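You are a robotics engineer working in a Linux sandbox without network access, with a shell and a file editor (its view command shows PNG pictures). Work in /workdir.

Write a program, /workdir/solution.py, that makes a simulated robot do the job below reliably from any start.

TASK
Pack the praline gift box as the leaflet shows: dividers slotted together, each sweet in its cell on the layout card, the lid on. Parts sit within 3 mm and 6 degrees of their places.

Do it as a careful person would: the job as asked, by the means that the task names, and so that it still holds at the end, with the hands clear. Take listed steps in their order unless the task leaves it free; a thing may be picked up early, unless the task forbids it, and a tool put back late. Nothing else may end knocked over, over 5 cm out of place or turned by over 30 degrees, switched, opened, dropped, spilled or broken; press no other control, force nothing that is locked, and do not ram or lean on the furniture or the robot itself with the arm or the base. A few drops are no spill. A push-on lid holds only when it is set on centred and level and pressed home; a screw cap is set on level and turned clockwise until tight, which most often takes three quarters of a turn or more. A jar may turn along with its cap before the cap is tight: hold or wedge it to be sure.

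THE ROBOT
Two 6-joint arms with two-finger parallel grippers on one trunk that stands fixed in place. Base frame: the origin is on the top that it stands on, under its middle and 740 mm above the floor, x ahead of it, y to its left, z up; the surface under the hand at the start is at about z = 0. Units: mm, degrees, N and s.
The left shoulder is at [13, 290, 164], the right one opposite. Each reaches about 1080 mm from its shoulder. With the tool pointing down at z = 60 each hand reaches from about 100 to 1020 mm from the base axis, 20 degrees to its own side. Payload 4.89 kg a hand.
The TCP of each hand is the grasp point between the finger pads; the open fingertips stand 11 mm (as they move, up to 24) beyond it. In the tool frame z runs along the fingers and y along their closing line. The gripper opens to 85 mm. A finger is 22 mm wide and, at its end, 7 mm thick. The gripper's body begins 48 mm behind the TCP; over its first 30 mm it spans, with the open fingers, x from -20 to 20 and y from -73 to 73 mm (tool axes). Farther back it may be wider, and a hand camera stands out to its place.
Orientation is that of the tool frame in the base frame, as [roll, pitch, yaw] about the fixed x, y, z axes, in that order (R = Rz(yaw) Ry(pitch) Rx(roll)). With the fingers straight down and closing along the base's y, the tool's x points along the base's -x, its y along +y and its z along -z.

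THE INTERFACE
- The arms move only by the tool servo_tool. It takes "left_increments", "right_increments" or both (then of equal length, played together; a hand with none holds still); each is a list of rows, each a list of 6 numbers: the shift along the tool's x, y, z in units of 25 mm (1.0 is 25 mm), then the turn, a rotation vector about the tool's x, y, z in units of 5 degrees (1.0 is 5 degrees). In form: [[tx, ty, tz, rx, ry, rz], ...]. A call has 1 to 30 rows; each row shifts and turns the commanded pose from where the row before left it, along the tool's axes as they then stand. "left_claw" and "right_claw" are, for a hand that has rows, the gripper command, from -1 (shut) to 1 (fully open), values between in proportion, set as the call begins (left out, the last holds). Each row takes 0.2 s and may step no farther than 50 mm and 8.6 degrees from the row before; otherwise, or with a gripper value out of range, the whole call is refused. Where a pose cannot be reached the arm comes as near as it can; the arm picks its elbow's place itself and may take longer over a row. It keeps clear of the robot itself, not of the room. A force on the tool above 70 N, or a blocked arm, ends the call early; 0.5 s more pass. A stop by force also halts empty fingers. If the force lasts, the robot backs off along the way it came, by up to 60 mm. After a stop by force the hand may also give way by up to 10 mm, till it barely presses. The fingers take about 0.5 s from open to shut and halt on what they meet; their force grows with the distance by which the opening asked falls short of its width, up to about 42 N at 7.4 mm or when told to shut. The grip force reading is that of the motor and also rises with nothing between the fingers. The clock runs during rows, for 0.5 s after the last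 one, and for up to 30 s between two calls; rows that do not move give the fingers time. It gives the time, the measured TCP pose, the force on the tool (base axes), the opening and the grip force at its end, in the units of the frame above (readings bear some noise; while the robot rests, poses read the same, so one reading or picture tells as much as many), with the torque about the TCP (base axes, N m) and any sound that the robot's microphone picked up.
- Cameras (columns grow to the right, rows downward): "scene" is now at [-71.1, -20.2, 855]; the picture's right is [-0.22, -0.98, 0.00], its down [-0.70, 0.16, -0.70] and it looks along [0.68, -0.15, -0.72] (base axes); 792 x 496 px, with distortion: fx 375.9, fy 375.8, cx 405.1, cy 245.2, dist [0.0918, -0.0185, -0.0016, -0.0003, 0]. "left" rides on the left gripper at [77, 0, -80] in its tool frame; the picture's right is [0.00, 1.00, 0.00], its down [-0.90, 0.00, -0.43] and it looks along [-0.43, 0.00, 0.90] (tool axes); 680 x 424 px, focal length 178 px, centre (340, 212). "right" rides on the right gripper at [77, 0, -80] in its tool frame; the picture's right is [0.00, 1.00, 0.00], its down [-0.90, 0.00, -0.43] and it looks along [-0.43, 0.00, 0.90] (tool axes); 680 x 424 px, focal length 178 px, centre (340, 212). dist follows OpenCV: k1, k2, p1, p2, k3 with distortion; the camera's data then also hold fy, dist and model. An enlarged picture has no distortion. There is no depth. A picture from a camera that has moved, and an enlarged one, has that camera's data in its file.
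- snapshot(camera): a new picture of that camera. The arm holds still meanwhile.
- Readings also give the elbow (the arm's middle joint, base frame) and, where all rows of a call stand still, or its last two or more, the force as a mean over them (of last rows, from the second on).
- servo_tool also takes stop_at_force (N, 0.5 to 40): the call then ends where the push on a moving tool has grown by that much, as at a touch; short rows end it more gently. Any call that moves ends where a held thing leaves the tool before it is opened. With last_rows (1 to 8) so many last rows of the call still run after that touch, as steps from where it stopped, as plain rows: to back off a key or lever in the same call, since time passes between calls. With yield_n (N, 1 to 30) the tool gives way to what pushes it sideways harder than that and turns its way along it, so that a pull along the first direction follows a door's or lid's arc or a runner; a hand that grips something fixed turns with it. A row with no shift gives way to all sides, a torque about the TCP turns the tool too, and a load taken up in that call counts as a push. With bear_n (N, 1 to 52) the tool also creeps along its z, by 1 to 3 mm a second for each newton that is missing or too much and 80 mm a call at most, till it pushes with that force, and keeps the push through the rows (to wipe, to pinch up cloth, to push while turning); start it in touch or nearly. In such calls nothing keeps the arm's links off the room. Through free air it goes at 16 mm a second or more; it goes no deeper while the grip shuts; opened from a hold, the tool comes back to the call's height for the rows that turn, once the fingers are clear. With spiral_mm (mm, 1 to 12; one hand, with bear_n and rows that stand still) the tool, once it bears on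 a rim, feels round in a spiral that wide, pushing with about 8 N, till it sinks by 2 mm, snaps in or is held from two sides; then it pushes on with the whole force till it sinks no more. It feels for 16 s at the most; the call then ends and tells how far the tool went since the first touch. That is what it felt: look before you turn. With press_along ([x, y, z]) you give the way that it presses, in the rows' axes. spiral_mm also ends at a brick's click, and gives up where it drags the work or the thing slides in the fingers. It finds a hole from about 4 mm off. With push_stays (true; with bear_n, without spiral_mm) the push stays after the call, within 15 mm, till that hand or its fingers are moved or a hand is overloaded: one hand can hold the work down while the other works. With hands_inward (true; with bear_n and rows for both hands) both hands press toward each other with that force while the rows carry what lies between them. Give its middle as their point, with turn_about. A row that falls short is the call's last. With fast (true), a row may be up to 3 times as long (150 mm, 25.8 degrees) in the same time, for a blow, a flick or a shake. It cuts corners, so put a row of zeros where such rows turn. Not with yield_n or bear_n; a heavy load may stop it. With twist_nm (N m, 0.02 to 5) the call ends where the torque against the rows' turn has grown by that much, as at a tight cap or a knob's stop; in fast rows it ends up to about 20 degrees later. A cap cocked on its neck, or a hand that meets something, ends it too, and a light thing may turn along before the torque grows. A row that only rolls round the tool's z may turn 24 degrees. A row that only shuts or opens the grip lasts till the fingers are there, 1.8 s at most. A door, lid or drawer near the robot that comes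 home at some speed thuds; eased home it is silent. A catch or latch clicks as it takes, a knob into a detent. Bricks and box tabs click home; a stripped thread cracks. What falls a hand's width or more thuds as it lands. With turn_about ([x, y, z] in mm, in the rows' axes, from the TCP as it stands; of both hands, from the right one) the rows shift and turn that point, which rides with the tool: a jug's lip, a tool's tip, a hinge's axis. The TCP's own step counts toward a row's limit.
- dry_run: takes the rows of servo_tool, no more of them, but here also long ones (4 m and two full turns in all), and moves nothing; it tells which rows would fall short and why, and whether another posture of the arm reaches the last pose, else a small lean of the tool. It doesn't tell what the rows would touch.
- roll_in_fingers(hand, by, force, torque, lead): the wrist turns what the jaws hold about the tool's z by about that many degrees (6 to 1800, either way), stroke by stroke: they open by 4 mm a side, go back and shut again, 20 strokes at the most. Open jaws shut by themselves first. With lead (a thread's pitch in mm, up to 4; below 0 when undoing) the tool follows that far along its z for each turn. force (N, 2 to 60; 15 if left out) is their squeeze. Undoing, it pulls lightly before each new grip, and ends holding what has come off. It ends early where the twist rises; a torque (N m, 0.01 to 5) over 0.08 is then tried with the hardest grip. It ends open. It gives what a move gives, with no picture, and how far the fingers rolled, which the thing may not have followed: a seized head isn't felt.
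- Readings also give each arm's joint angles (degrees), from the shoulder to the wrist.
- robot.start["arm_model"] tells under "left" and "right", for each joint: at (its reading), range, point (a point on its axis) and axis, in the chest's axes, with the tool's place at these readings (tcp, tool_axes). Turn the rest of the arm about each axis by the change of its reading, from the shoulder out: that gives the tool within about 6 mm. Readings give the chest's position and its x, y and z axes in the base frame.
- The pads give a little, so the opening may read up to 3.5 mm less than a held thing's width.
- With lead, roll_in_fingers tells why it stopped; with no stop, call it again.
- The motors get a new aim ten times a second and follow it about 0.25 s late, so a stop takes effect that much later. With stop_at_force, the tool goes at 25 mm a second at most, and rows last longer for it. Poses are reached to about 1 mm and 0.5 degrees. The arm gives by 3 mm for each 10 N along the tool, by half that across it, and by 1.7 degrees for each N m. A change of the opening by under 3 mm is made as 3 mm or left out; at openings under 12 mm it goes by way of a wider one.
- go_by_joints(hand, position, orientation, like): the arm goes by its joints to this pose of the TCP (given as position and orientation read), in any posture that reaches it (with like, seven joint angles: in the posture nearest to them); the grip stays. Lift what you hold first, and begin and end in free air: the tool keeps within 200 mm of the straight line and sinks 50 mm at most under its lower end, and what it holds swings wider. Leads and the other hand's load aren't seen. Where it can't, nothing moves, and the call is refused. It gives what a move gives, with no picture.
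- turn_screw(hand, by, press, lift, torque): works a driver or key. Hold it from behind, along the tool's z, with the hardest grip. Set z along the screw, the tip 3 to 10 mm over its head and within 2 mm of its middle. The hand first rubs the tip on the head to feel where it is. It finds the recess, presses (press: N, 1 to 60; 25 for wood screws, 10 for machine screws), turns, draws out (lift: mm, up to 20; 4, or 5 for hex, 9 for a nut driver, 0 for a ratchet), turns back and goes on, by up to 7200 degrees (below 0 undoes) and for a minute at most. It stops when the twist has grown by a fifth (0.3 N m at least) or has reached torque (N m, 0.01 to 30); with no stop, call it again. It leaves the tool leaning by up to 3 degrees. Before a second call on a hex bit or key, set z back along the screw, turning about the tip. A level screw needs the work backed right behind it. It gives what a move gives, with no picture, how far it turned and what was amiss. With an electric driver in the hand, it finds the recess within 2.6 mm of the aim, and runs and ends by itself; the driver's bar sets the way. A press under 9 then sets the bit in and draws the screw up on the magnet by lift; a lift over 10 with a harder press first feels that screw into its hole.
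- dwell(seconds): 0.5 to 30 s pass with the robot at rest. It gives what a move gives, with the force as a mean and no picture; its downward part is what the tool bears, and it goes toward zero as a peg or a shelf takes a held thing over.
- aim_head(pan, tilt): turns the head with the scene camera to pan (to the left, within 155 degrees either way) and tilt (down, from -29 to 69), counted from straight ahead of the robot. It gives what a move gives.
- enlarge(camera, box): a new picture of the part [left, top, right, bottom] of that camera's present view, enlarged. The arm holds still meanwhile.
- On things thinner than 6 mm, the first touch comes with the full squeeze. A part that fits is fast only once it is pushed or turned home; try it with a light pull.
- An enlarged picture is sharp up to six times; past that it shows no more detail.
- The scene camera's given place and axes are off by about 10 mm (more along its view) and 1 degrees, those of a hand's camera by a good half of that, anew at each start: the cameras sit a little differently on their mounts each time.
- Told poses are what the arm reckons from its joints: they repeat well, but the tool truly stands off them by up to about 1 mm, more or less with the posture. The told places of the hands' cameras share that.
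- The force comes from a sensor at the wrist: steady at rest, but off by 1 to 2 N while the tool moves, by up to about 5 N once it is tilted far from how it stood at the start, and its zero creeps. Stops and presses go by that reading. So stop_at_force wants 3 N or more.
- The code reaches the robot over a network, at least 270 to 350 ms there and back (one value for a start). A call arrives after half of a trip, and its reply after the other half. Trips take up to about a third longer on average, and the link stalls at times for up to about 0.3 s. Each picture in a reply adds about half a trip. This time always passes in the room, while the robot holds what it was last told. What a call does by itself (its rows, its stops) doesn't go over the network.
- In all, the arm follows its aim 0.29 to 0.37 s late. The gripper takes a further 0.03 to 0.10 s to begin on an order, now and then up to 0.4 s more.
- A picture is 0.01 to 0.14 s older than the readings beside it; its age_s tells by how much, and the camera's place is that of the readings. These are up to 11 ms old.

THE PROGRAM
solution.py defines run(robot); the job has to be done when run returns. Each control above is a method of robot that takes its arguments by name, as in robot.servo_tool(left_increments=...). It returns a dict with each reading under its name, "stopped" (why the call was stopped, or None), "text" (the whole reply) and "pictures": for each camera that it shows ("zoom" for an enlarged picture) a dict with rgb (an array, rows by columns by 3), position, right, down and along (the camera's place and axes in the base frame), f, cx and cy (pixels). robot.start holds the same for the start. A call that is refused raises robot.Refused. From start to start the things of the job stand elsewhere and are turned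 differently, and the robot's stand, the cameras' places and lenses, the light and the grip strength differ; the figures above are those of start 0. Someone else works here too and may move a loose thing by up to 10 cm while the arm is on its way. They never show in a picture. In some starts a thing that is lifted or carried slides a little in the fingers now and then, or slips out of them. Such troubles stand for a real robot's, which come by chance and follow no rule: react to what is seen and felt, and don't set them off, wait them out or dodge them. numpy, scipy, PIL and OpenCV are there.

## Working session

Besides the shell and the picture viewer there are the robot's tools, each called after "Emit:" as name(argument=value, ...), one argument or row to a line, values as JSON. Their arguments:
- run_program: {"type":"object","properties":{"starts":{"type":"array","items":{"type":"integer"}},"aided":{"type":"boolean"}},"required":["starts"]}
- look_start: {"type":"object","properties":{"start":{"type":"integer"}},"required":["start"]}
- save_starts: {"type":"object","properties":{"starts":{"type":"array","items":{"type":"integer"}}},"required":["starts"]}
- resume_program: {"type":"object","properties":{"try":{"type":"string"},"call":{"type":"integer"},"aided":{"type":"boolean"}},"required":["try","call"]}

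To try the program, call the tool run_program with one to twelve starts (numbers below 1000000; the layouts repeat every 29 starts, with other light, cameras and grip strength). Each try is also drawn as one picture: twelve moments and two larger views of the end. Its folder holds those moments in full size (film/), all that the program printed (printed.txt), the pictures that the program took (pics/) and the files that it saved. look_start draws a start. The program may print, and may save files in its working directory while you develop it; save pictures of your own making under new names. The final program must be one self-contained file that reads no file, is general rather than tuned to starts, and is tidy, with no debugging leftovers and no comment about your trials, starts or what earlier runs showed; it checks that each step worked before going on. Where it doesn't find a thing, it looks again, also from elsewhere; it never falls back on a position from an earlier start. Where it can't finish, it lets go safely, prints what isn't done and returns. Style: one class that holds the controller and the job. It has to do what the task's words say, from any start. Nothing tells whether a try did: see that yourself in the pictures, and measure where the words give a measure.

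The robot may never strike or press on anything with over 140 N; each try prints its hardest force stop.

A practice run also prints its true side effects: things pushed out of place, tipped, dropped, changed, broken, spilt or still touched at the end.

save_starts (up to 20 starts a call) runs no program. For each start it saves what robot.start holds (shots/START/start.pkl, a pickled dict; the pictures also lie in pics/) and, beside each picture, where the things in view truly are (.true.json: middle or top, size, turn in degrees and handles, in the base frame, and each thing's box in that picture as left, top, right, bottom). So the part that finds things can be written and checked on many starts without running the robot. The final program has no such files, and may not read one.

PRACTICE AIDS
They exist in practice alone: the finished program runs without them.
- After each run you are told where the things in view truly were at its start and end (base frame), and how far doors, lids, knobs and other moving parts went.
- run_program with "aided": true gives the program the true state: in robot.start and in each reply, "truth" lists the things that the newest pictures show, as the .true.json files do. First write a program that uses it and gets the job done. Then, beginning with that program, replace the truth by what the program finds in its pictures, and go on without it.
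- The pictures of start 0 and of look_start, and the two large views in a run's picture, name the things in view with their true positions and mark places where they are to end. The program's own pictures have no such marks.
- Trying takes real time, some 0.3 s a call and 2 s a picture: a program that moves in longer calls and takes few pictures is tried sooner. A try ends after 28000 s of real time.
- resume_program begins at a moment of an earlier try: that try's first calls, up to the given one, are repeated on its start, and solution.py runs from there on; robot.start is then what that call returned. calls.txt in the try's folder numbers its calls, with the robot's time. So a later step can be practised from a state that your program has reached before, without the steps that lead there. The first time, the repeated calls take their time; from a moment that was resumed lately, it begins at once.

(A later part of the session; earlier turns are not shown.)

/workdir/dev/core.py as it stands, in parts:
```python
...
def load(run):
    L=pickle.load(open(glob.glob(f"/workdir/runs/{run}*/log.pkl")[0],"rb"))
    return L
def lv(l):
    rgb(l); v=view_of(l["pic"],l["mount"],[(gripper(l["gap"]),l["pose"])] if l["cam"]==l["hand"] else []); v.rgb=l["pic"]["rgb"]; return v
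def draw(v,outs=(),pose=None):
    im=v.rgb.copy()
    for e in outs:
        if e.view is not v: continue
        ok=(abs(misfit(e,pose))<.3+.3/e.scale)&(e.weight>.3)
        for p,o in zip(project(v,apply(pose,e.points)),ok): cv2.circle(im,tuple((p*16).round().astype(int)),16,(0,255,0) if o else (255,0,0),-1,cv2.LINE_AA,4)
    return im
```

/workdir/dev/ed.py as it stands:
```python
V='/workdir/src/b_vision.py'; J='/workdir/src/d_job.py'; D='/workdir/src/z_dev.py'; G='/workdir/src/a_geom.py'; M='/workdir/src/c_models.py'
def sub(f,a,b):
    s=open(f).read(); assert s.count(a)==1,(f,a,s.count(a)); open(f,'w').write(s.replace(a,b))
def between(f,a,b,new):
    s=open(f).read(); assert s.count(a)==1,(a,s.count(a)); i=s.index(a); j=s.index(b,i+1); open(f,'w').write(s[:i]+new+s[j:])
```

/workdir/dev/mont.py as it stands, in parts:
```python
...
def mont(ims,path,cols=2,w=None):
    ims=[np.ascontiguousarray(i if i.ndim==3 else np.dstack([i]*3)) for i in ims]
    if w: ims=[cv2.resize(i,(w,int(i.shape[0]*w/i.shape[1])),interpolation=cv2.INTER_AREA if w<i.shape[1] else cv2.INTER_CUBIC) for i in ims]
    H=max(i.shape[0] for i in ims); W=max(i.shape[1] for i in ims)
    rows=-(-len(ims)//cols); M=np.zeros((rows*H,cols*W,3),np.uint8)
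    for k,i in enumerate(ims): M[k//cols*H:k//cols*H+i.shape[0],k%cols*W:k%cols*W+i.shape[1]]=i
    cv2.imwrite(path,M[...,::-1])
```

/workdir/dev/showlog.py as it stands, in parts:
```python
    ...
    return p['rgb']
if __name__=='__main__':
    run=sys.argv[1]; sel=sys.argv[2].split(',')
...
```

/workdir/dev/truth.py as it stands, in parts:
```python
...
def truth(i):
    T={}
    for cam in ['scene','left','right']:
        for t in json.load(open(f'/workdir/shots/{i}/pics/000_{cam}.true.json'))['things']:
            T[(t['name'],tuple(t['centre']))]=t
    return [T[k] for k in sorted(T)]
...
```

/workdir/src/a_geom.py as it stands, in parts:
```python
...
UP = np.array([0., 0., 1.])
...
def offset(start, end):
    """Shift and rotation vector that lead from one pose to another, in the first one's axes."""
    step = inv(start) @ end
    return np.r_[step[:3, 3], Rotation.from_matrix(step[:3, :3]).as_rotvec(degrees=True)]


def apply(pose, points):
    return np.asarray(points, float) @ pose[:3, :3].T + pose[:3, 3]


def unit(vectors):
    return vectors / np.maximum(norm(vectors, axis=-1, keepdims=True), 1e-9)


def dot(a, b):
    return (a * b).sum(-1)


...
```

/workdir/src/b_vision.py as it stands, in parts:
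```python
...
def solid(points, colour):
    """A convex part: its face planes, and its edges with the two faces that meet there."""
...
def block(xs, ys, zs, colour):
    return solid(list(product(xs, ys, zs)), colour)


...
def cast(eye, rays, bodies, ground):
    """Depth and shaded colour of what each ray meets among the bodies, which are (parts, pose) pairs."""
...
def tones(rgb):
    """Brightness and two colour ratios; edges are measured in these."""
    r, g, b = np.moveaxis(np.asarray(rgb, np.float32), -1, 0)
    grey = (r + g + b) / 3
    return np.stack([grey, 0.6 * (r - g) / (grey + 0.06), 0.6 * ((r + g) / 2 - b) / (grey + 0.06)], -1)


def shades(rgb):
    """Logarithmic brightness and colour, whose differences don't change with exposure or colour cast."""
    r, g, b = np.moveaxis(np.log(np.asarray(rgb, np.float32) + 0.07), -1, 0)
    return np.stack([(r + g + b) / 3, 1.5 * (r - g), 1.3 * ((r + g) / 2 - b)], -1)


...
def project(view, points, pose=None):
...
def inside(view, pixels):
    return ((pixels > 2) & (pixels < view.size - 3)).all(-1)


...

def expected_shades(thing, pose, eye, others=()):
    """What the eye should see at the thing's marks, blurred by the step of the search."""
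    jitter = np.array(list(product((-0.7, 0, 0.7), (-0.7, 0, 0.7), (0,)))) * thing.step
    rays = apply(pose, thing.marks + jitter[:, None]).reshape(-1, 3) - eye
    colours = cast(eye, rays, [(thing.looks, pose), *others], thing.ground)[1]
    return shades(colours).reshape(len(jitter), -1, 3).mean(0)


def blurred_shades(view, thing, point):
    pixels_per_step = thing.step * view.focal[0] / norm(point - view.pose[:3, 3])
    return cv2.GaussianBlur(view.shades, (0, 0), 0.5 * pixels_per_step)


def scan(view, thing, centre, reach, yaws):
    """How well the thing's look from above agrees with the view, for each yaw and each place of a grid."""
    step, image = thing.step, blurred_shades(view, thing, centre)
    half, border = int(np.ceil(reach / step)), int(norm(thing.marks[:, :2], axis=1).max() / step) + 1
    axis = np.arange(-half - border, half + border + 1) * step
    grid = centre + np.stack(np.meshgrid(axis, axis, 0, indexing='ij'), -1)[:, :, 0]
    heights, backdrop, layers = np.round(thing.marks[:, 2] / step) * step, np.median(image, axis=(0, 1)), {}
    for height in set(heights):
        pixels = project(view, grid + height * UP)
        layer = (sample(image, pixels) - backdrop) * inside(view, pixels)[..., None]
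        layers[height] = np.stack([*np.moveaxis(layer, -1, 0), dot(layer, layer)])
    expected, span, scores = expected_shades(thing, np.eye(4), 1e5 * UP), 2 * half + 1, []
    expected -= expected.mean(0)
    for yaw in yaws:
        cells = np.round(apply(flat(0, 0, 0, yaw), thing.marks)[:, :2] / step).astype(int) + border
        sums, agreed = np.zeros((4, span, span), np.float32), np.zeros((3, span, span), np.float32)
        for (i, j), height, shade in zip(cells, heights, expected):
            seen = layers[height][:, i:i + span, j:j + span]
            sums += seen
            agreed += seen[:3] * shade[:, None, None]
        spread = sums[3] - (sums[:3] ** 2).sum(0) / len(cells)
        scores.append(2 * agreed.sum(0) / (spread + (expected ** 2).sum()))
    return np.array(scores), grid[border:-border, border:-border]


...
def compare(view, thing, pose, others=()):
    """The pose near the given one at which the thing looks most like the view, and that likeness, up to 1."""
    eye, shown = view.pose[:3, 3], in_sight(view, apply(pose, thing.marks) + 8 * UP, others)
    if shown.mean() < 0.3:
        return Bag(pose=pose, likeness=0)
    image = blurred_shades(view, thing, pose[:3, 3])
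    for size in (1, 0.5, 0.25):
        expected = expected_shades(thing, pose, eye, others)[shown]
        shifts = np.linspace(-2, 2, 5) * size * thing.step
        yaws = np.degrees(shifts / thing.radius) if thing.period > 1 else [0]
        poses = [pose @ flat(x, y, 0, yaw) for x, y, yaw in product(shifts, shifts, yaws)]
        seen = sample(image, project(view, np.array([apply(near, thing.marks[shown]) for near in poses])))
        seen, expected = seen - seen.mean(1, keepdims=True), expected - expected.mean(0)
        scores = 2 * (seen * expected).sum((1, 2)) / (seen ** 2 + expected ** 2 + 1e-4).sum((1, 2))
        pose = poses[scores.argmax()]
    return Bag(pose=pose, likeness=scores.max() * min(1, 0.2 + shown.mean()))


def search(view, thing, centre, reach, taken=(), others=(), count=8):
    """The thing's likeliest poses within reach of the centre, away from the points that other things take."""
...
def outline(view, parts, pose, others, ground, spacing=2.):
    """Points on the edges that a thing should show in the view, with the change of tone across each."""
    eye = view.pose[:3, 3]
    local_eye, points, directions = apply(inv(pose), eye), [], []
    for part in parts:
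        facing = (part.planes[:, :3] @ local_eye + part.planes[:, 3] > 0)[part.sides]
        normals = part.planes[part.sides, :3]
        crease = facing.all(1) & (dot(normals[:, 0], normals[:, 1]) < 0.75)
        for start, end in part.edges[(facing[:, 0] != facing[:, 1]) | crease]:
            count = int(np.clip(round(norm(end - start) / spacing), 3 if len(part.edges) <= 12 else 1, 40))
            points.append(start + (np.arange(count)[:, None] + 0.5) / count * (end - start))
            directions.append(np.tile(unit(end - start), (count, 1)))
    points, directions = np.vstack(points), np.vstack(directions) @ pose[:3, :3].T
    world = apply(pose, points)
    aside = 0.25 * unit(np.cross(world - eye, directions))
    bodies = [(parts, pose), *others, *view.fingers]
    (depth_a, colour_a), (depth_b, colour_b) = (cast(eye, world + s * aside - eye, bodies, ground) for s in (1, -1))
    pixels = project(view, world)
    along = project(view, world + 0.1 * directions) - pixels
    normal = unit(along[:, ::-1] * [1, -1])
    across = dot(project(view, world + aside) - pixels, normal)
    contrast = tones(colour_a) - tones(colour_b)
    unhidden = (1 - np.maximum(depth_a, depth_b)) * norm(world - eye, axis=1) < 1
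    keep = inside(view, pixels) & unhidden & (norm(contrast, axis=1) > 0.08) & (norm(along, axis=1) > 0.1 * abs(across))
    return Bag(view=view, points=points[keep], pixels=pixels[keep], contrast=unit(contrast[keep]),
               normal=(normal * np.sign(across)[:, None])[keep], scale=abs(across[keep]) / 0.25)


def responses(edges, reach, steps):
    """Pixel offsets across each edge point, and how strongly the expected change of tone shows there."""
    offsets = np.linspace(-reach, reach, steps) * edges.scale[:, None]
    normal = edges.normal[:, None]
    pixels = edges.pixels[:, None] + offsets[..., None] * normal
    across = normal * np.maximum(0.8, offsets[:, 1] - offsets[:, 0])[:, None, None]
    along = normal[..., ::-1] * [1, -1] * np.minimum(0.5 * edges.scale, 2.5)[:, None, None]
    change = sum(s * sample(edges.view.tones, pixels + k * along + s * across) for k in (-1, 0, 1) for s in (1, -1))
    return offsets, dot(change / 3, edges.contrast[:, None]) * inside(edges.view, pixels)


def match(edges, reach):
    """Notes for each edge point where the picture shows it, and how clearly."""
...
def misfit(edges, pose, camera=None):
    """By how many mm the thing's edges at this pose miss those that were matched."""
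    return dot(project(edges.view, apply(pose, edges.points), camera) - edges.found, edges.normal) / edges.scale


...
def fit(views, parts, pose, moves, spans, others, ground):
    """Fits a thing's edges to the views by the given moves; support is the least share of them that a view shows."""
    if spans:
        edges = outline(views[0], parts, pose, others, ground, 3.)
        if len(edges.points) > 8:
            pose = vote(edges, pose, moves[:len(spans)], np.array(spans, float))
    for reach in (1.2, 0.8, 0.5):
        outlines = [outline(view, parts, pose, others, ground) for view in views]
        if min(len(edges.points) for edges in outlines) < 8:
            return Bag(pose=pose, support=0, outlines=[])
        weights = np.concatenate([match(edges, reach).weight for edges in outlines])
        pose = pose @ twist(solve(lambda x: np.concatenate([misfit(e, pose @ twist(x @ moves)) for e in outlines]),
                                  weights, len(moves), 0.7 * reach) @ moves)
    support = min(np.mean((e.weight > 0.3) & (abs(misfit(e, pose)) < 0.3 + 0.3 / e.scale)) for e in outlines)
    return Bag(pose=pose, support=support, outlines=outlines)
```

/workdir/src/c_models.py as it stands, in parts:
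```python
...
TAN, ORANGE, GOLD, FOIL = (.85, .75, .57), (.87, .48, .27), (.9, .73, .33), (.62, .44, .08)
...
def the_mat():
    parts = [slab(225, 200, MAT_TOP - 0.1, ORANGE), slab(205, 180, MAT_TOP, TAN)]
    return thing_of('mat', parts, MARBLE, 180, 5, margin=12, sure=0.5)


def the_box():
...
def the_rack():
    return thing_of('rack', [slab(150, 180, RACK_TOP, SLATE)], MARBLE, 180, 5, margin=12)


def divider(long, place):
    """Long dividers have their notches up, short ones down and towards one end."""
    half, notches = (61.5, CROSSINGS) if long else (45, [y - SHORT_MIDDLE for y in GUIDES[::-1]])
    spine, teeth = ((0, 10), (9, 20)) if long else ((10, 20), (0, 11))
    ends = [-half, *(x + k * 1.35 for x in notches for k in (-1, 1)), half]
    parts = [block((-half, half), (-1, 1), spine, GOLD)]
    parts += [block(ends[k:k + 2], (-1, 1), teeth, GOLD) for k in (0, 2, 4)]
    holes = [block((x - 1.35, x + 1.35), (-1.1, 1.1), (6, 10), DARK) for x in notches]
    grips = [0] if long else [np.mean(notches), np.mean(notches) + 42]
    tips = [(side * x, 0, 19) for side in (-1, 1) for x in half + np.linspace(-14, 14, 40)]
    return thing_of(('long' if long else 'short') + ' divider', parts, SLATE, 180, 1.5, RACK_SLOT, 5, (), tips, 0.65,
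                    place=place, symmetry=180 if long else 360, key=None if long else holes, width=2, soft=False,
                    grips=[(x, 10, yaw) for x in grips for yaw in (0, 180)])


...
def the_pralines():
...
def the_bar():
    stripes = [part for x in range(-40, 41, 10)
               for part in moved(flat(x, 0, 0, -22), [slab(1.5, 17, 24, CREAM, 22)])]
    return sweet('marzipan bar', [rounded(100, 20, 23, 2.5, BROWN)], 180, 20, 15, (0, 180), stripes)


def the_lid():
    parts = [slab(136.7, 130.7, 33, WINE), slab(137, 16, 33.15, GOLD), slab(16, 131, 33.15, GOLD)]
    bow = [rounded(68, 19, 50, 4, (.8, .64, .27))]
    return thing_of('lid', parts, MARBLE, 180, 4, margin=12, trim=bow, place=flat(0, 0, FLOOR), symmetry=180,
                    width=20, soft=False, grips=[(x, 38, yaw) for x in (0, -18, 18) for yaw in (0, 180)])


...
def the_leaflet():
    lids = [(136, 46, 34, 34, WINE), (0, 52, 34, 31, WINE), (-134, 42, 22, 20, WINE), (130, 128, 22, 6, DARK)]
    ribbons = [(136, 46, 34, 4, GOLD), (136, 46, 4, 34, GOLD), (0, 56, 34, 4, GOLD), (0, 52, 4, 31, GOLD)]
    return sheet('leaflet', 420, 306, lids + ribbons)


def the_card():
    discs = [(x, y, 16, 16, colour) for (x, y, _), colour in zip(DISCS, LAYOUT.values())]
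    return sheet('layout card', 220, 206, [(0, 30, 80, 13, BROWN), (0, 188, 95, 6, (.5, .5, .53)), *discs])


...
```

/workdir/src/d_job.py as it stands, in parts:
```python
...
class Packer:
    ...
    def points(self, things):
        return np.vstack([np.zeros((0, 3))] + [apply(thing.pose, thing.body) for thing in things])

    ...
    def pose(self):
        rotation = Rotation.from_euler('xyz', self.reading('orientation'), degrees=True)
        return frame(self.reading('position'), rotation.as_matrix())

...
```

```bash
cd /workdir/dev && python3 - <<'EOF'
from ed import *
between(V,'def expected_shades(','def blurred_shades(','''def expected_shades(thing, pose, eye, bodies):
    """What the eye should see of the bodies at the thing's marks, blurred by the step of the search."""
    jitter = np.array(list(product((-0.7, 0, 0.7), (-0.7, 0, 0.7), (0,)))) * thing.step
    rays = apply(pose, thing.marks + jitter[:, None]).reshape(-1, 3) - eye
    return shades(cast(eye, rays, bodies, thing.ground)[1]).reshape(len(jitter), -1, 3).mean(0)


''')
sub(V,"expected, span, scores = expected_shades(thing, np.eye(4), 1e5 * UP), 2 * half + 1, []\n","expected = expected_shades(thing, np.eye(4), 1e5 * UP, [(thing.looks, np.eye(4))])\n    span, scores = 2 * half + 1, []\n")
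sub(V,'''        expected = expected_shades(thing, pose, eye, others)[shown]
''','''        without = expected_shades(thing, pose, eye, others)[shown]
        expected = expected_shades(thing, pose, eye, [(thing.looks, pose), *others])[shown] - without
''')
sub(V,"np.array([apply(near, thing.marks[shown]) for near in poses])))\n","np.array([apply(near, thing.marks[shown]) for near in poses]))) - without\n")
EOF
cat > u7.py <<'EOF'
from core import *
X,Y,Z,ROLL,PITCH,YAW=np.eye(6)
def things():
    K={k.name:k for k in [the_mat(),the_box(),the_rack(),the_lid(),the_leaflet(),the_card(),the_bar(),*the_pralines(),divider(1,None),divider(0,None)]}
    return K
K=things()
def refit(l,spans=(9,9,4)):
    v=lv(l); P=l['poses']; k=K[l['cur']]
    c=v.pose[:3,3]; 
    idx=[i for i,(n,p) in enumerate(P) if n==k.name]
    i=min(idx,key=lambda i:norm(project(v,P[i][1][:3,3])-v.size/2))
    others=[(K[n].looks,p) for j,(n,p) in enumerate(P) if j!=i]
    mv=[X,Y]+[YAW]*(k.period>1)
    f=fit([v],k.parts,P[i][1],np.array(mv),spans and spans[:len(mv)],others,k.ground)
    g=compare(v,k,f.pose,others)
    im=draw(v,f.outlines,f.pose); cv2.putText(im,f"{f.support:.2f} {g.likeness:.2f} {offset(P[i][1],f.pose)[[0,1,5]]}",(3,20),0,.6,(255,0,0),2)
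    return im
if __name__=='__main__':
    L=load(sys.argv[1]); mont([refit(L[int(i)-1]) for i in sys.argv[2].split(',')],'a.png',2)
EOF
python3 u7.py 023 45,46,47,53,51,56
```

```text
(no output)
```

View /workdir/dev/a.png

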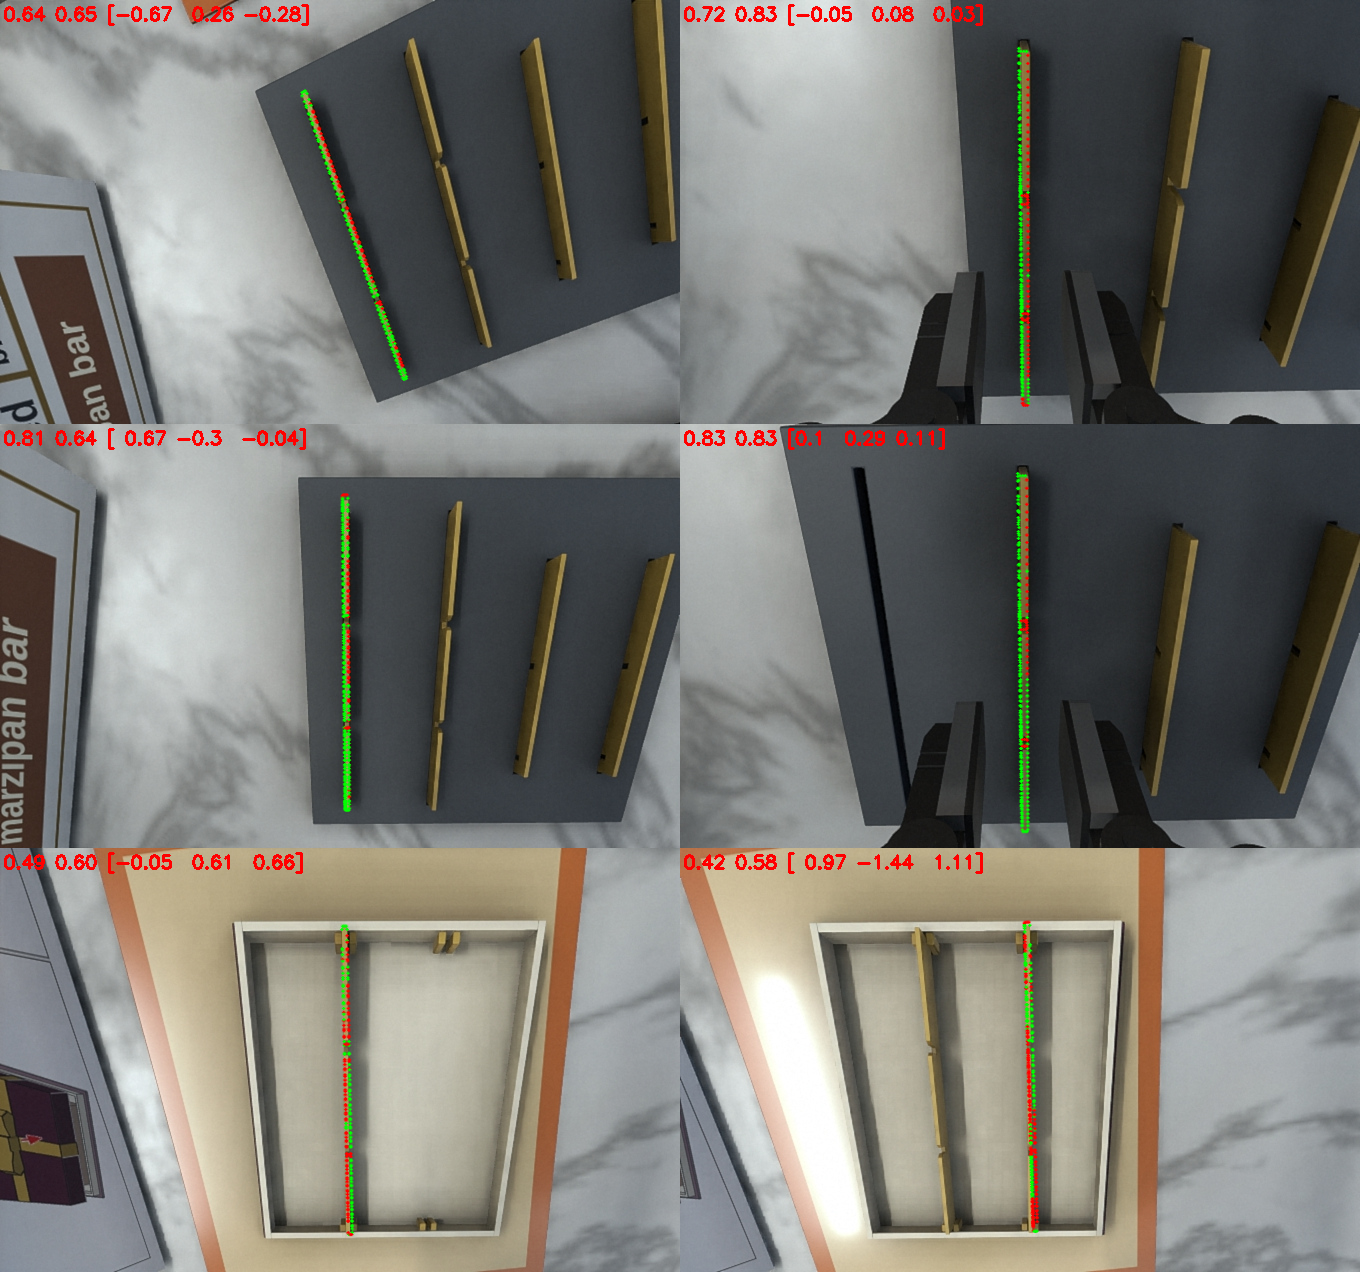

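```bash
cd /workdir/dev && python3 - <<'EOF'
from u7 import *
print([ (t['name'],t['size']) for t in truth(1)])
L=load('023')
ims=[]
for i,(x,y) in ((46,(343,100)),(53,(343,110)),(47,(345,130)),(51,(346,200)),(56,(350,200)),(50,(340,200))):
    im=rgb(L[i-1]); ims.append(cv2.resize(im[y-70:y+70,x-45:x+45],None,fx=5,fy=5,interpolation=cv2.INTER_CUBIC))
    v=lv(L[i-1]); print(i,v.focal[0]); print(v.tones[y,x-12:x+13].T)
mont(ims,'a.png',3)
EOF
```

```text
[('blueberry praline', [27.0, 27.0, 24.0]), ('dark praline', [27.0, 27.0, 25.0]), ('foiled praline', [27.0, 27.0, 25.0]), ('gift box', [138.0, 132.0, 18.0]), ('layout card', [220.0, 133.0, 179.0]), ('long divider', [123.0, 2.0, 20.0]), ('long divider', [123.0, 2.0, 20.0]), ('marzipan bar', [100.0, 20.0, 24.0]), ('pistachio praline', [27.0, 27.0, 24.0]), ('praline leaflet', [420.0, 193.0, 265.0]), ('raspberry praline', [27.0, 27.0, 25.0]), ('ribboned lid', [137.0, 131.0, 51.0]), ('short divider', [90.0, 2.0, 20.0]), ('short divider', [90.0, 2.0, 20.0]), ('white praline', [23.0, 23.0, 24.0])]
46 452.1
[[ 0.26  0.26  0.26  0.26  0.25  0.23  0.19  0.15  0.14  0.25  0.4   0.59  0.64  0.63  0.62  0.62  0.62  0.59  0.45  0.26  0.18  0.18  0.18  0.18  0.18]
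 [-0.02 -0.04 -0.04 -0.02 -0.01 -0.01 -0.02  0.02  0.07  0.1   0.11  0.1   0.1   0.11  0.11  0.11  0.1   0.09  0.09  0.07  0.02 -0.02 -0.05 -0.06 -0.05]
 [-0.03 -0.03 -0.03 -0.03 -0.03 -0.02  0.    0.07  0.21  0.28  0.31  0.3   0.32  0.34  0.34  0.34  0.32  0.29  0.26  0.2   0.07 -0.02 -0.04 -0.04 -0.04]]
53 449.4
[[ 0.29  0.29  0.27  0.27  0.26  0.22  0.17  0.15  0.26  0.44  0.7   0.76  0.73  0.73  0.73  0.74  0.67  0.43  0.22  0.19  0.19  0.2   0.2   0.2   0.21]
 [-0.02 -0.02 -0.02 -0.03 -0.03 -0.02  0.    0.07  0.1   0.11  0.09  0.1   0.11  0.11  0.11  0.1   0.08  0.07  0.05  0.01 -0.01 -0.02 -0.03 -0.05 -0.06]
 [-0.03 -0.02 -0.01 -0.    0.    0.01  0.06  0.21  0.31  0.33  0.29  0.31  0.33  0.34  0.33  0.31  0.28  0.27  0.19  0.03 -0.04 -0.07 -0.07 -0.07 -0.07]]
47 419.5
[[ 0.38  0.37  0.36  0.35  0.34  0.34  0.34  0.33  0.26  0.24  0.47  0.72  0.78  0.77  0.71  0.47  0.22  0.15  0.17  0.18  0.18  0.17  0.17  0.17  0.19]
 [-0.03 -0.03 -0.03 -0.03 -0.04 -0.04 -0.03 -0.02  0.01  0.08  0.09  0.08  0.09  0.08  0.08  0.08  0.07  0.02 -0.02 -0.05 -0.06 -0.06 -0.06 -0.06 -0.05]
 [-0.04 -0.03 -0.03 -0.03 -0.03 -0.03 -0.02 -0.01  0.04  0.23  0.28  0.27  0.29  0.3   0.27  0.28  0.28  0.12 -0.02 -0.06 -0.07 -0.07 -0.07 -0.07 -0.07]]
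51 410.4
[[ 0.82  0.82  0.82  0.81  0.81  0.8   0.8   0.8   0.79  0.71  0.58  0.53  0.53  0.5   0.46  0.45  0.46  0.47  0.48  0.49  0.51  0.53  0.54  0.56  0.59]
 [ 0.02  0.02  0.01  0.01  0.01  0.01  0.01  0.01  0.02  0.04  0.07  0.08  0.08  0.07  0.04  0.01 -0.   -0.   -0.01 -0.01 -0.01 -0.01 -0.    0.    0.  ]
 [ 0.07  0.07  0.07  0.07  0.07  0.07  0.07  0.07  0.09  0.12  0.19  0.24  0.23  0.19  0.14  0.08  0.05  0.03  0.03  0.03  0.03  0.03  0.03  0.04  0.04]]
56 412.6
[[ 0.81  0.81  0.8   0.79  0.77  0.76  0.75  0.73  0.67  0.58  0.56  0.54  0.48  0.43  0.43  0.46  0.47  0.47  0.48  0.5   0.52  0.53  0.55  0.56  0.58]
 [ 0.02  0.02  0.02  0.02  0.02  0.02  0.03  0.04  0.07  0.1   0.11  0.09  0.06  0.03  0.01 -0.   -0.   -0.   -0.    0.    0.    0.    0.    0.    0.  ]
 [ 0.08  0.08  0.08  0.08  0.08  0.08  0.09  0.13  0.19  0.26  0.28  0.25  0.19  0.12  0.07  0.05  0.04  0.04  0.05  0.05  0.05  0.05  0.05  0.06  0.07]]
50 381.3
[[ 1.06  1.06  1.06  1.05  1.05  1.05  1.06  1.07  1.08  1.09  0.99  0.68  0.49  0.47  0.49  0.49  0.49  0.5   0.57  0.77  0.97  1.02  1.01  1.01  1.01]
 [-0.   -0.   -0.   -0.    0.    0.    0.   -0.    0.    0.01  0.01  0.04  0.08  0.1   0.1   0.09  0.1   0.08  0.05  0.02  0.01  0.01  0.   -0.   -0.  ]
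 [ 0.04  0.04  0.04  0.04  0.04  0.04  0.04  0.04  0.04  0.04  0.07  0.14  0.25  0.3   0.32  0.32  0.31  0.27  0.19  0.1   0.06  0.04  0.04  0.04  0.04]]
```

View /workdir/dev/a.png

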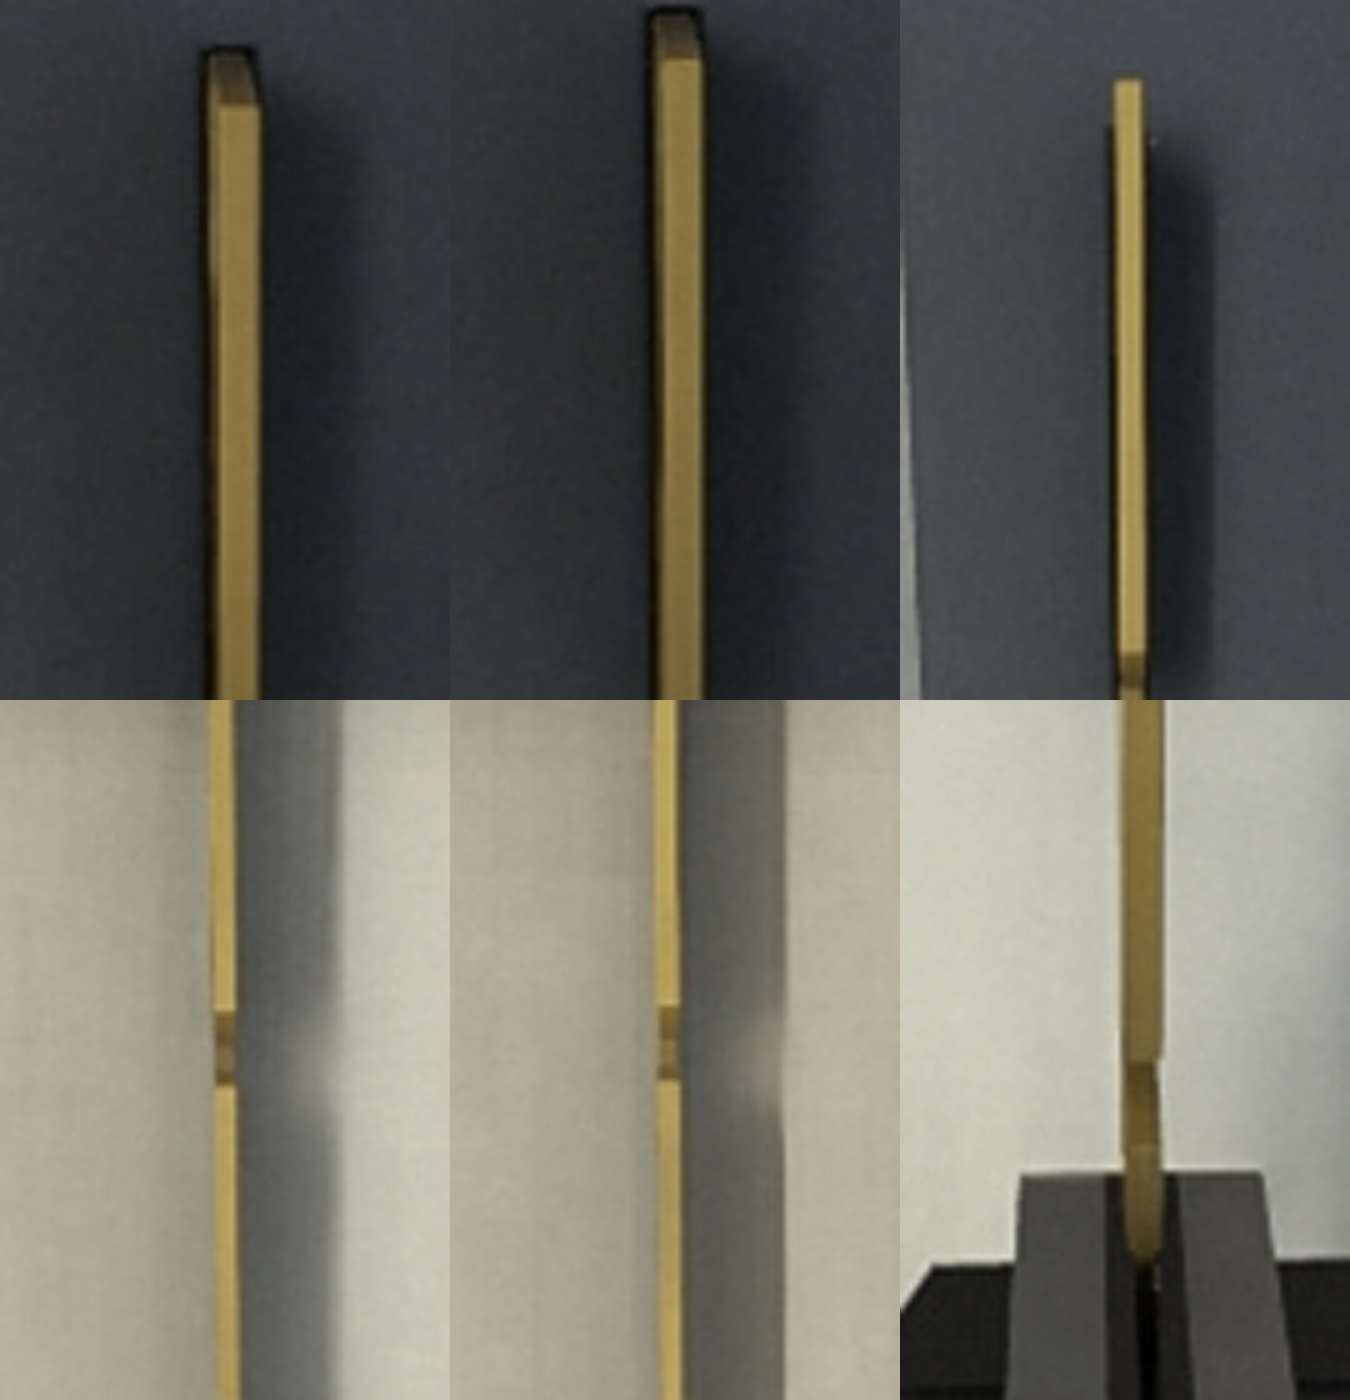

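```bash
cd /workdir/dev && python3 - <<'EOF'
from u7 import *
L=load('023')
for i in (51,56,47,53):
    l=L[i-1]; v=lv(l); P=l['poses']; k=K[l['cur']]
    idx=[i for i,(n,p) in enumerate(P) if n==k.name]
    j=min(idx,key=lambda i:norm(project(v,P[i][1][:3,3])-v.size/2))
    others=[(K[n].looks,p) for m,(n,p) in enumerate(P) if m!=j]
    T=P[j][1]; e=match(outline(v,k.parts,T,others,k.ground,8.),1.2); r=misfit(e,T)
    print(i,'eye',apply(inv(T),v.pose[:3,3]))
    for p,m,w,c in sorted(zip(e.points.tolist(),r,e.weight,e.contrast),key=lambda a:(round(a[0][1]),round(a[0][2]),a[0][0]))[::2]: print('  ',np.array(p),round(m,2),round(w,2),c)
EOF
```

```text
51 eye [ -0.37   1.06 223.85]
   [-57.4  -1.   10. ] 0.26 1.0 [-0.14  0.33  0.93]
   [-41.  -1.  10.] -0.12 0.93 [-0.63  0.26  0.73]
   [-24.6  -1.   10. ] -0.92 1.0 [-0.63  0.26  0.73]
   [-8.2 -1.  10. ] -0.42 0.75 [-0.63  0.26  0.73]
   [ 8.2 -1.  10. ] -0.33 1.0 [-0.63  0.26  0.73]
   [24.6 -1.  10. ] -0.55 1.0 [-0.63  0.26  0.73]
   [41. -1. 10.] -0.4 0.73 [-0.63  0.26  0.73]
   [57.4 -1.  10. ] -0.28 1.0 [-0.14  0.33  0.93]
   [-57.59  -1.    20.  ] -0.93 1.0 [1.   0.03 0.08]
   [-41.92  -1.    20.  ] -0.11 0.95 [-0.63  0.26  0.73]
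   [-26.27  -1.    20.  ] -0.2 0.83 [-0.63  0.26  0.73]
   [-15.72  -1.    20.  ] -0.39 0.92 [-0.63  0.26  0.73]
   [ 0. -1. 20.] -0.45 0.76 [-0.63  0.26  0.73]
   [15.72 -1.   20.  ] -0.36 1.0 [-0.63  0.26  0.73]
   [26.27 -1.   20.  ] -0.3 0.89 [-0.63  0.26  0.73]
   [41.92 -1.   20.  ] -0.57 0.93 [-0.63  0.26  0.73]
   [57.59 -1.   20.  ] -1.24 1.0 [1.   0.03 0.08]
   [-61.5   0.   20. ] 1.16 1.0 [ 0.63 -0.26 -0.73]
   [22.35  0.   20.  ] 1.32 0.98 [-1.   -0.03 -0.08]
   [-57.4   1.    0. ] -0.85 0.37 [ 0.14 -0.33 -0.93]
   [-41.   1.   0.] 0.85 1.0 [ 0.63 -0.26 -0.73]
   [-24.6   1.    0. ] -1.05 1.0 [ 0.63 -0.26 -0.73]
   [-8.2  1.   0. ] -1.23 1.0 [ 0.63 -0.26 -0.73]
   [8.2 1.  0. ] 0.71 1.0 [ 0.63 -0.26 -0.73]
   [24.6  1.   0. ] -1.19 1.0 [ 0.63 -0.26 -0.73]
   [41.  1.  0.] -1.09 1.0 [ 0.63 -0.26 -0.73]
   [57.4  1.   0. ] 1.46 0.0 [ 0.14 -0.33 -0.93]
   [61.5   1.    1.67] -0.96 1.0 [-0.14  0.33  0.93]
   [61.5  1.   5. ] -1.01 0.41 [0.16 0.33 0.93]
   [61.5   1.    8.33] -0.99 0.45 [0.16 0.33 0.93]
   [-49.75   1.     9.  ] -1.42 1.0 [ 0.14 -0.33 -0.93]
   [-34.09   1.     9.  ] 0.82 1.0 [ 0.63 -0.26 -0.73]
   [-15.72   1.     9.  ] -0.99 1.0 [ 0.63 -0.26 -0.73]
   [0. 1. 9.] 0.68 0.43 [ 0.63 -0.26 -0.73]
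   [15.72  1.    9.  ] 0.56 1.0 [ 0.63 -0.26 -0.73]
   [34.09  1.    9.  ] 0.69 1.0 [ 0.63 -0.26 -0.73]
   [49.76  1.    9.  ] -1.44 1.0 [ 0.14 -0.33 -0.93]
   [-57.4   1.   10. ] -1.22 1.0 [-0.14  0.33  0.93]
   [-41.   1.  10.] -0.83 1.0 [-0.63  0.26  0.73]
   [-24.6   1.   10. ] 1.04 1.0 [-0.63  0.26  0.73]
   [-8.2  1.  10. ] 1.15 1.0 [-0.63  0.26  0.73]
   [ 8.2  1.  10. ] -0.64 1.0 [-0.63  0.26  0.73]
   [24.6  1.  10. ] 1.21 1.0 [-0.63  0.26  0.73]
   [41.  1. 10.] 1.31 1.0 [-0.63  0.26  0.73]
   [57.4  1.  10. ] -0.88 1.0 [-0.14  0.33  0.93]
   [61.5   1.   10.83] -0.96 0.45 [0.16 0.33 0.93]
   [61.5  1.  14.5] 1.08 0.84 [0.16 0.33 0.93]
   [61.5   1.   18.17] 1.15 1.0 [-0.63  0.26  0.73]
   [-57.59   1.    20.  ] -1.13 0.69 [0.16 0.33 0.93]
   [-41.92   1.    20.  ] -0.78 1.0 [-0.63  0.26  0.73]
   [-26.27   1.    20.  ] 1.08 1.0 [-0.63  0.26  0.73]
   [-15.72   1.    20.  ] 0.93 1.0 [-0.63  0.26  0.73]
   [ 0.  1. 20.] 1.46 1.0 [-0.63  0.26  0.73]
   [15.72  1.   20.  ] -0.72 0.99 [-0.63  0.26  0.73]
   [26.27  1.   20.  ] -0.62 1.0 [-0.63  0.26  0.73]
   [41.92  1.   20.  ] -0.61 0.94 [-0.63  0.26  0.73]
   [57.59  1.   20.  ] -0.93 0.4 [0.16 0.33 0.93]
56 eye [ -0.38   0.79 224.66]
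   [-57.4  -1.   10. ] -0.83 0.01 [-0.14  0.33  0.93]
   [-41.  -1.  10.] 1.35 0.93 [-0.63  0.26  0.73]
   [-24.6  -1.   10. ] 0.73 1.0 [-0.63  0.26  0.73]
   [-8.2 -1.  10. ] 1.19 1.0 [-0.63  0.26  0.73]
   [ 8.2 -1.  10. ] 1.3 0.85 [-0.63  0.26  0.73]
   [24.6 -1.  10. ] 1.03 1.0 [-0.63  0.26  0.73]
   [41. -1. 10.] 1.2 1.0 [-0.63  0.26  0.73]
   [57.4 -1.  10. ] 1.33 1.0 [-0.14  0.33  0.93]
   [-57.59  -1.    20.  ] 0.05 1.0 [1.   0.03 0.08]
   [-41.92  -1.    20.  ] 1.21 0.9 [-0.63  0.26  0.73]
   [-26.27  -1.    20.  ] 1.07 0.84 [-0.63  0.26  0.73]
   [-15.72  -1.    20.  ] 1.13 0.91 [-0.63  0.26  0.73]
   [ 0. -1. 20.] 1.12 0.9 [-0.63  0.26  0.73]
   [15.72 -1.   20.  ] 1.2 0.97 [-0.63  0.26  0.73]
   [26.27 -1.   20.  ] 1.07 0.94 [-0.63  0.26  0.73]
   [41.92 -1.   20.  ] 1.12 1.0 [-0.63  0.26  0.73]
   [57.59 -1.   20.  ] 0.26 1.0 [1.   0.03 0.08]
   [-61.5   0.   20. ] 0.21 1.0 [ 0.63 -0.26 -0.73]
   [22.35  0.   20.  ] 1.31 1.0 [-1.   -0.03 -0.08]
   [-57.4   1.   10. ] 0.85 1.0 [-0.14  0.33  0.93]
   [-41.   1.  10.] 0.51 0.67 [-0.63  0.26  0.73]
   [-24.6   1.   10. ] -0.5 1.0 [-0.63  0.26  0.73]
   [-8.2  1.  10. ] 0.19 1.0 [-0.63  0.26  0.73]
   [ 8.2  1.  10. ] -0.06 1.0 [-0.63  0.26  0.73]
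   [24.6  1.  10. ] -0.47 1.0 [-0.63  0.26  0.73]
   [41.  1. 10.] 0.14 0.93 [-0.63  0.26  0.73]
   [57.4  1.  10. ] 0.62 1.0 [-0.14  0.33  0.93]
   [-57.59   1.    20.  ] 0.76 0.79 [0.16 0.33 0.93]
   [-41.92   1.    20.  ] 0.59 0.71 [-0.63  0.26  0.73]
   [-26.27   1.    20.  ] 0.32 0.88 [-0.63  0.26  0.73]
   [-15.72   1.    20.  ] 0.18 1.0 [-0.63  0.26  0.73]
   [ 0.  1. 20.] 0.1 0.96 [-0.63  0.26  0.73]
   [15.72  1.   20.  ] 0.09 1.0 [-0.63  0.26  0.73]
   [26.27  1.   20.  ] 0.05 1.0 [-0.63  0.26  0.73]
   [41.92  1.   20.  ] 0.06 1.0 [-0.63  0.26  0.73]
   [57.59  1.   20.  ] 0.51 1.0 [0.16 0.33 0.93]
47 eye [  0.07   0.59 223.77]
   [-57.4  -1.   10. ] 1.01 1.0 [0.59 0.27 0.76]
   [-41.  -1.  10.] 0.93 1.0 [0.59 0.27 0.76]
   [-24.6  -1.   10. ] 0.76 1.0 [0.59 0.27 0.76]
   [-8.2 -1.  10. ] 0.82 1.0 [0.59 0.27 0.76]
   [ 8.2 -1.  10. ] 1.16 1.0 [0.59 0.27 0.76]
   [24.6 -1.  10. ] 0.97 1.0 [0.59 0.27 0.76]
   [41. -1. 10.] 1.05 1.0 [0.59 0.27 0.76]
   [57.4 -1.  10. ] 1.11 1.0 [0.59 0.27 0.76]
   [-57.59  -1.    20.  ] 0.74 1.0 [0.59 0.27 0.76]
   [-41.92  -1.    20.  ] 0.94 1.0 [0.59 0.27 0.76]
   [-26.27  -1.    20.  ] 0.64 1.0 [0.59 0.27 0.76]
   [-15.72  -1.    20.  ] 0.69 1.0 [0.59 0.27 0.76]
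   [ 0. -1. 20.] 0.78 1.0 [0.59 0.27 0.76]
   [15.72 -1.   20.  ] 0.81 1.0 [0.59 0.27 0.76]
   [26.27 -1.   20.  ] 0.87 1.0 [0.59 0.27 0.76]
   [41.92 -1.   20.  ] 0.94 1.0 [0.59 0.27 0.76]
   [57.59 -1.   20.  ] 0.6 1.0 [0.59 0.27 0.76]
   [-61.5   0.   20. ] 0.49 1.0 [-0.59 -0.27 -0.76]
   [22.35  0.   20.  ] 0.99 1.0 [-1.   -0.03 -0.08]
   [-57.4   1.   10. ] -0.01 1.0 [0.59 0.27 0.76]
   [-41.   1.  10.] -0.14 1.0 [0.59 0.27 0.76]
   [-24.6   1.   10. ] -0.14 1.0 [0.59 0.27 0.76]
   [-8.2  1.  10. ] -0.31 1.0 [0.59 0.27 0.76]
   [ 8.2  1.  10. ] -0.03 1.0 [0.59 0.27 0.76]
   [24.6  1.  10. ] -0.21 1.0 [0.59 0.27 0.76]
   [41.  1. 10.] -0.37 1.0 [0.59 0.27 0.76]
   [57.4  1.  10. ] -0.19 1.0 [0.59 0.27 0.76]
   [-57.59   1.    20.  ] -0.03 1.0 [0.59 0.27 0.76]
   [-41.92   1.    20.  ] -0.09 1.0 [0.59 0.27 0.76]
   [-26.27   1.    20.  ] -0.14 1.0 [0.59 0.27 0.76]
   [-15.72   1.    20.  ] -0.25 1.0 [0.59 0.27 0.76]
   [ 0.  1. 20.] -0.23 1.0 [0.59 0.27 0.76]
   [15.72  1.   20.  ] -0.15 1.0 [0.59 0.27 0.76]
   [26.27  1.   20.  ] -0.24 1.0 [0.59 0.27 0.76]
   [41.92  1.   20.  ] -0.37 1.0 [0.59 0.27 0.76]
   [57.59  1.   20.  ] -0.29 1.0 [0.59 0.27 0.76]
53 eye [ 77.68   3.28 132.55]
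   [16.4 -1.  10. ] 0.53 1.0 [0.22 0.33 0.92]
   [19.65 -1.   14.5 ] -0.31 1.0 [-0.22 -0.33 -0.92]
   [19.65 -1.   18.17] -0.3 1.0 [-0.22 -0.33 -0.92]
   [-57.59  -1.    20.  ] -0.03 1.0 [0.59 0.27 0.76]
   [-41.92  -1.    20.  ] 0.12 1.0 [0.59 0.27 0.76]
   [-26.27  -1.    20.  ] 0.06 1.0 [0.59 0.27 0.76]
   [-19.65  -0.67  20.  ] 1.03 1.0 [-1.   -0.03 -0.08]
   [-7.86 -1.   20.  ] 0.08 1.0 [0.59 0.27 0.76]
   [ 7.86 -1.   20.  ] 0.07 1.0 [0.59 0.27 0.76]
   [19.65 -0.67 20.  ] 1.28 1.0 [-1.   -0.03 -0.08]
   [26.27 -1.   20.  ] 0.09 1.0 [0.59 0.27 0.76]
   [41.92 -1.   20.  ] 0.17 1.0 [0.59 0.27 0.76]
   [57.59 -1.   20.  ] 0.03 1.0 [0.59 0.27 0.76]
   [-61.5   0.   20. ] 0.04 0.94 [-0.59 -0.27 -0.76]
   [-19.65   0.    20.  ] 1.03 1.0 [-1.   -0.03 -0.08]
   [22.35  0.   20.  ] 1.16 1.0 [-1.   -0.03 -0.08]
   [-61.5    1.     8.33] 0.09 1.0 [0.59 0.27 0.76]
   [-49.75   1.     9.  ] -0.11 1.0 [-0.59 -0.27 -0.76]
   [-34.09   1.     9.  ] -0.27 1.0 [-0.59 -0.27 -0.76]
   [-15.72   1.     9.  ] -0.3 1.0 [-0.59 -0.27 -0.76]
   [0. 1. 9.] -0.21 1.0 [-0.59 -0.27 -0.76]
   [15.72  1.    9.  ] -0.53 1.0 [-0.22 -0.33 -0.92]
   [34.09  1.    9.  ] -0.41 1.0 [-0.59 -0.27 -0.76]
   [49.76  1.    9.  ] -0.35 1.0 [-0.59 -0.27 -0.76]
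   [-57.4   1.   10. ] 0.23 1.0 [0.59 0.27 0.76]
   [-41.   1.  10.] 0.13 1.0 [0.59 0.27 0.76]
   [-24.6   1.   10. ] 0.29 1.0 [0.59 0.27 0.76]
   [-8.2  1.  10. ] 0.29 1.0 [0.59 0.27 0.76]
   [ 8.2  1.  10. ] 0.19 1.0 [0.59 0.27 0.76]
   [24.6  1.  10. ] 0.46 1.0 [0.59 0.27 0.76]
   [41.  1. 10.] 0.18 1.0 [0.59 0.27 0.76]
   [57.4  1.  10. ] 0.27 1.0 [0.59 0.27 0.76]
   [-22.35   1.    10.83] -0.32 1.0 [-0.59 -0.27 -0.76]
   [19.65  1.   10.83] -0.37 1.0 [-0.59 -0.27 -0.76]
   [-61.5   1.   14.5] 0.08 1.0 [0.59 0.27 0.76]
   [-19.65   1.    14.5 ] 0.34 1.0 [0.59 0.27 0.76]
   [22.35  1.   14.5 ] 0.44 1.0 [0.59 0.27 0.76]
   [-22.35   1.    18.17] -0.52 1.0 [-0.22 -0.33 -0.92]
   [19.65  1.   18.17] -0.65 1.0 [-0.22 -0.33 -0.92]
   [-61.5    0.67  20.  ] 0.04 0.45 [-0.59 -0.27 -0.76]
   [-49.76   1.    20.  ] 0.3 1.0 [0.59 0.27 0.76]
   [-34.09   1.    20.  ] -0.06 1.0 [1.   0.03 0.08]
   [-22.35   0.67  20.  ] 1.06 1.0 [-1.   -0.03 -0.08]
   [-15.72   1.    20.  ] 0.1 1.0 [1.   0.03 0.08]
   [ 0.  1. 20.] 0.04 1.0 [1.   0.03 0.08]
   [15.72  1.   20.  ] 0.03 1.0 [1.   0.03 0.08]
   [22.35  0.67 20.  ] 1.14 1.0 [-1.   -0.03 -0.08]
   [34.09  1.   20.  ] 0.17 1.0 [1.   0.03 0.08]
   [49.75  1.   20.  ] 0.02 1.0 [1.   0.03 0.08]
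   [61.5   0.67 20.  ] -0.03 1.0 [-1.   -0.03 -0.08]
```

```bash
cd /workdir/dev && python3 - <<'EOF'
from ed import *
sub(V,'''    """Points on the edges that a thing should show in the view, with the change of tone across each."""''',
'''    """Points on the edges that a thing should show in the view, with the change of tone across each.

    That change is given twice, as what lies behind the edge may be lit or in shadow.
    """''')
sub(V,'''    contrast = tones(colour_a) - tones(colour_b)
''','''    behind = np.where(depth_a > depth_b, 1, 0)[:, None]
    contrast = np.stack([tones(colour_a * light ** behind) - tones(colour_b * light ** (1 - behind))
                         for light in (1, 0.5)], 2)
''')
sub(V,'''    keep = inside(view, pixels) & unhidden & (norm(contrast, axis=1) > 0.08) & (norm(along, axis=1) > 0.1 * abs(across))
    return Bag(view=view, points=points[keep], pixels=pixels[keep], contrast=unit(contrast[keep]),
''','''    strength = norm(contrast, axis=1, keepdims=True)
    keep = inside(view, pixels) & unhidden & (strength[:, 0, 0] > 0.08) & (norm(along, axis=1) > 0.1 * abs(across))
    return Bag(view=view, points=points[keep], pixels=pixels[keep], contrast=(contrast / strength.clip(0.1))[keep],
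''')
sub(V,"return offsets, dot(change / 3, edges.contrast[:, None]) * inside(edges.view, pixels)","return offsets, (change / 3 @ edges.contrast).max(2) * inside(edges.view, pixels)")
sub(V,"(abs(misfit(e, pose)) < 0.3 + 0.3 / e.scale)","(abs(misfit(e, pose)) < 0.3 + 0.7 / e.scale)")
sub(V,"weights, len(moves), 0.7 * reach)","weights, len(moves), reach)")
sub(M,'''    spine, teeth = ((0, 10), (9, 20)) if long else ((10, 20), (0, 11))
    ends = [-half, *(x + k * 1.35 for x in notches for k in (-1, 1)), half]
    parts = [block((-half, half), (-1, 1), spine, GOLD)]
    parts += [block(ends[k:k + 2], (-1, 1), teeth, GOLD) for k in (0, 2, 4)]
''','''    back, middle, bevel, mouth = (0, 10, 18, 20) if long else (20, 10, 2, 0)
    parts = [block((-half, half), (-1, 1), (back, middle), GOLD)]
    for start, end in zip([-half - 1.35, *notches], [*notches, half + 1.35]):
        teeth = [(x, y, z) for z, gap in (((back + middle) / 2, 1.35), (bevel, 1.35), (mouth, 2.45)) for y in (-1, 1)
                 for x in (start + (gap if start > -half else 1.35), end - (gap if end < half else 1.35))]
        parts.append(solid(teeth, GOLD))
''')
s=open('core.py').read().replace('.3+.3/e.scale','.3+.7/e.scale'); open('core.py','w').write(s)
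EOF
python3 u7.py 023 45,46,47,53,51,56; python3 u5.py | grep '^\['
```

```text
[-1.71 -5.53  6.83  0.52  0.48  0.11] [ 0.56  0.6  -0.95 -0.03 -0.    0.18]
[-2.69 -5.12  6.84  0.64  0.51  0.67] [ 0.42  0.64 -0.75  0.05 -0.02 -0.33]
[-2.94 -5.34  6.89  0.57  0.49  0.93] [ 0.33  0.51 -0.77  0.03  0.04 -0.59]
[-2.66 -5.13  6.79  0.63  0.49  0.68] [ 0.4   0.65 -0.7   0.04  0.01 -0.34]
```

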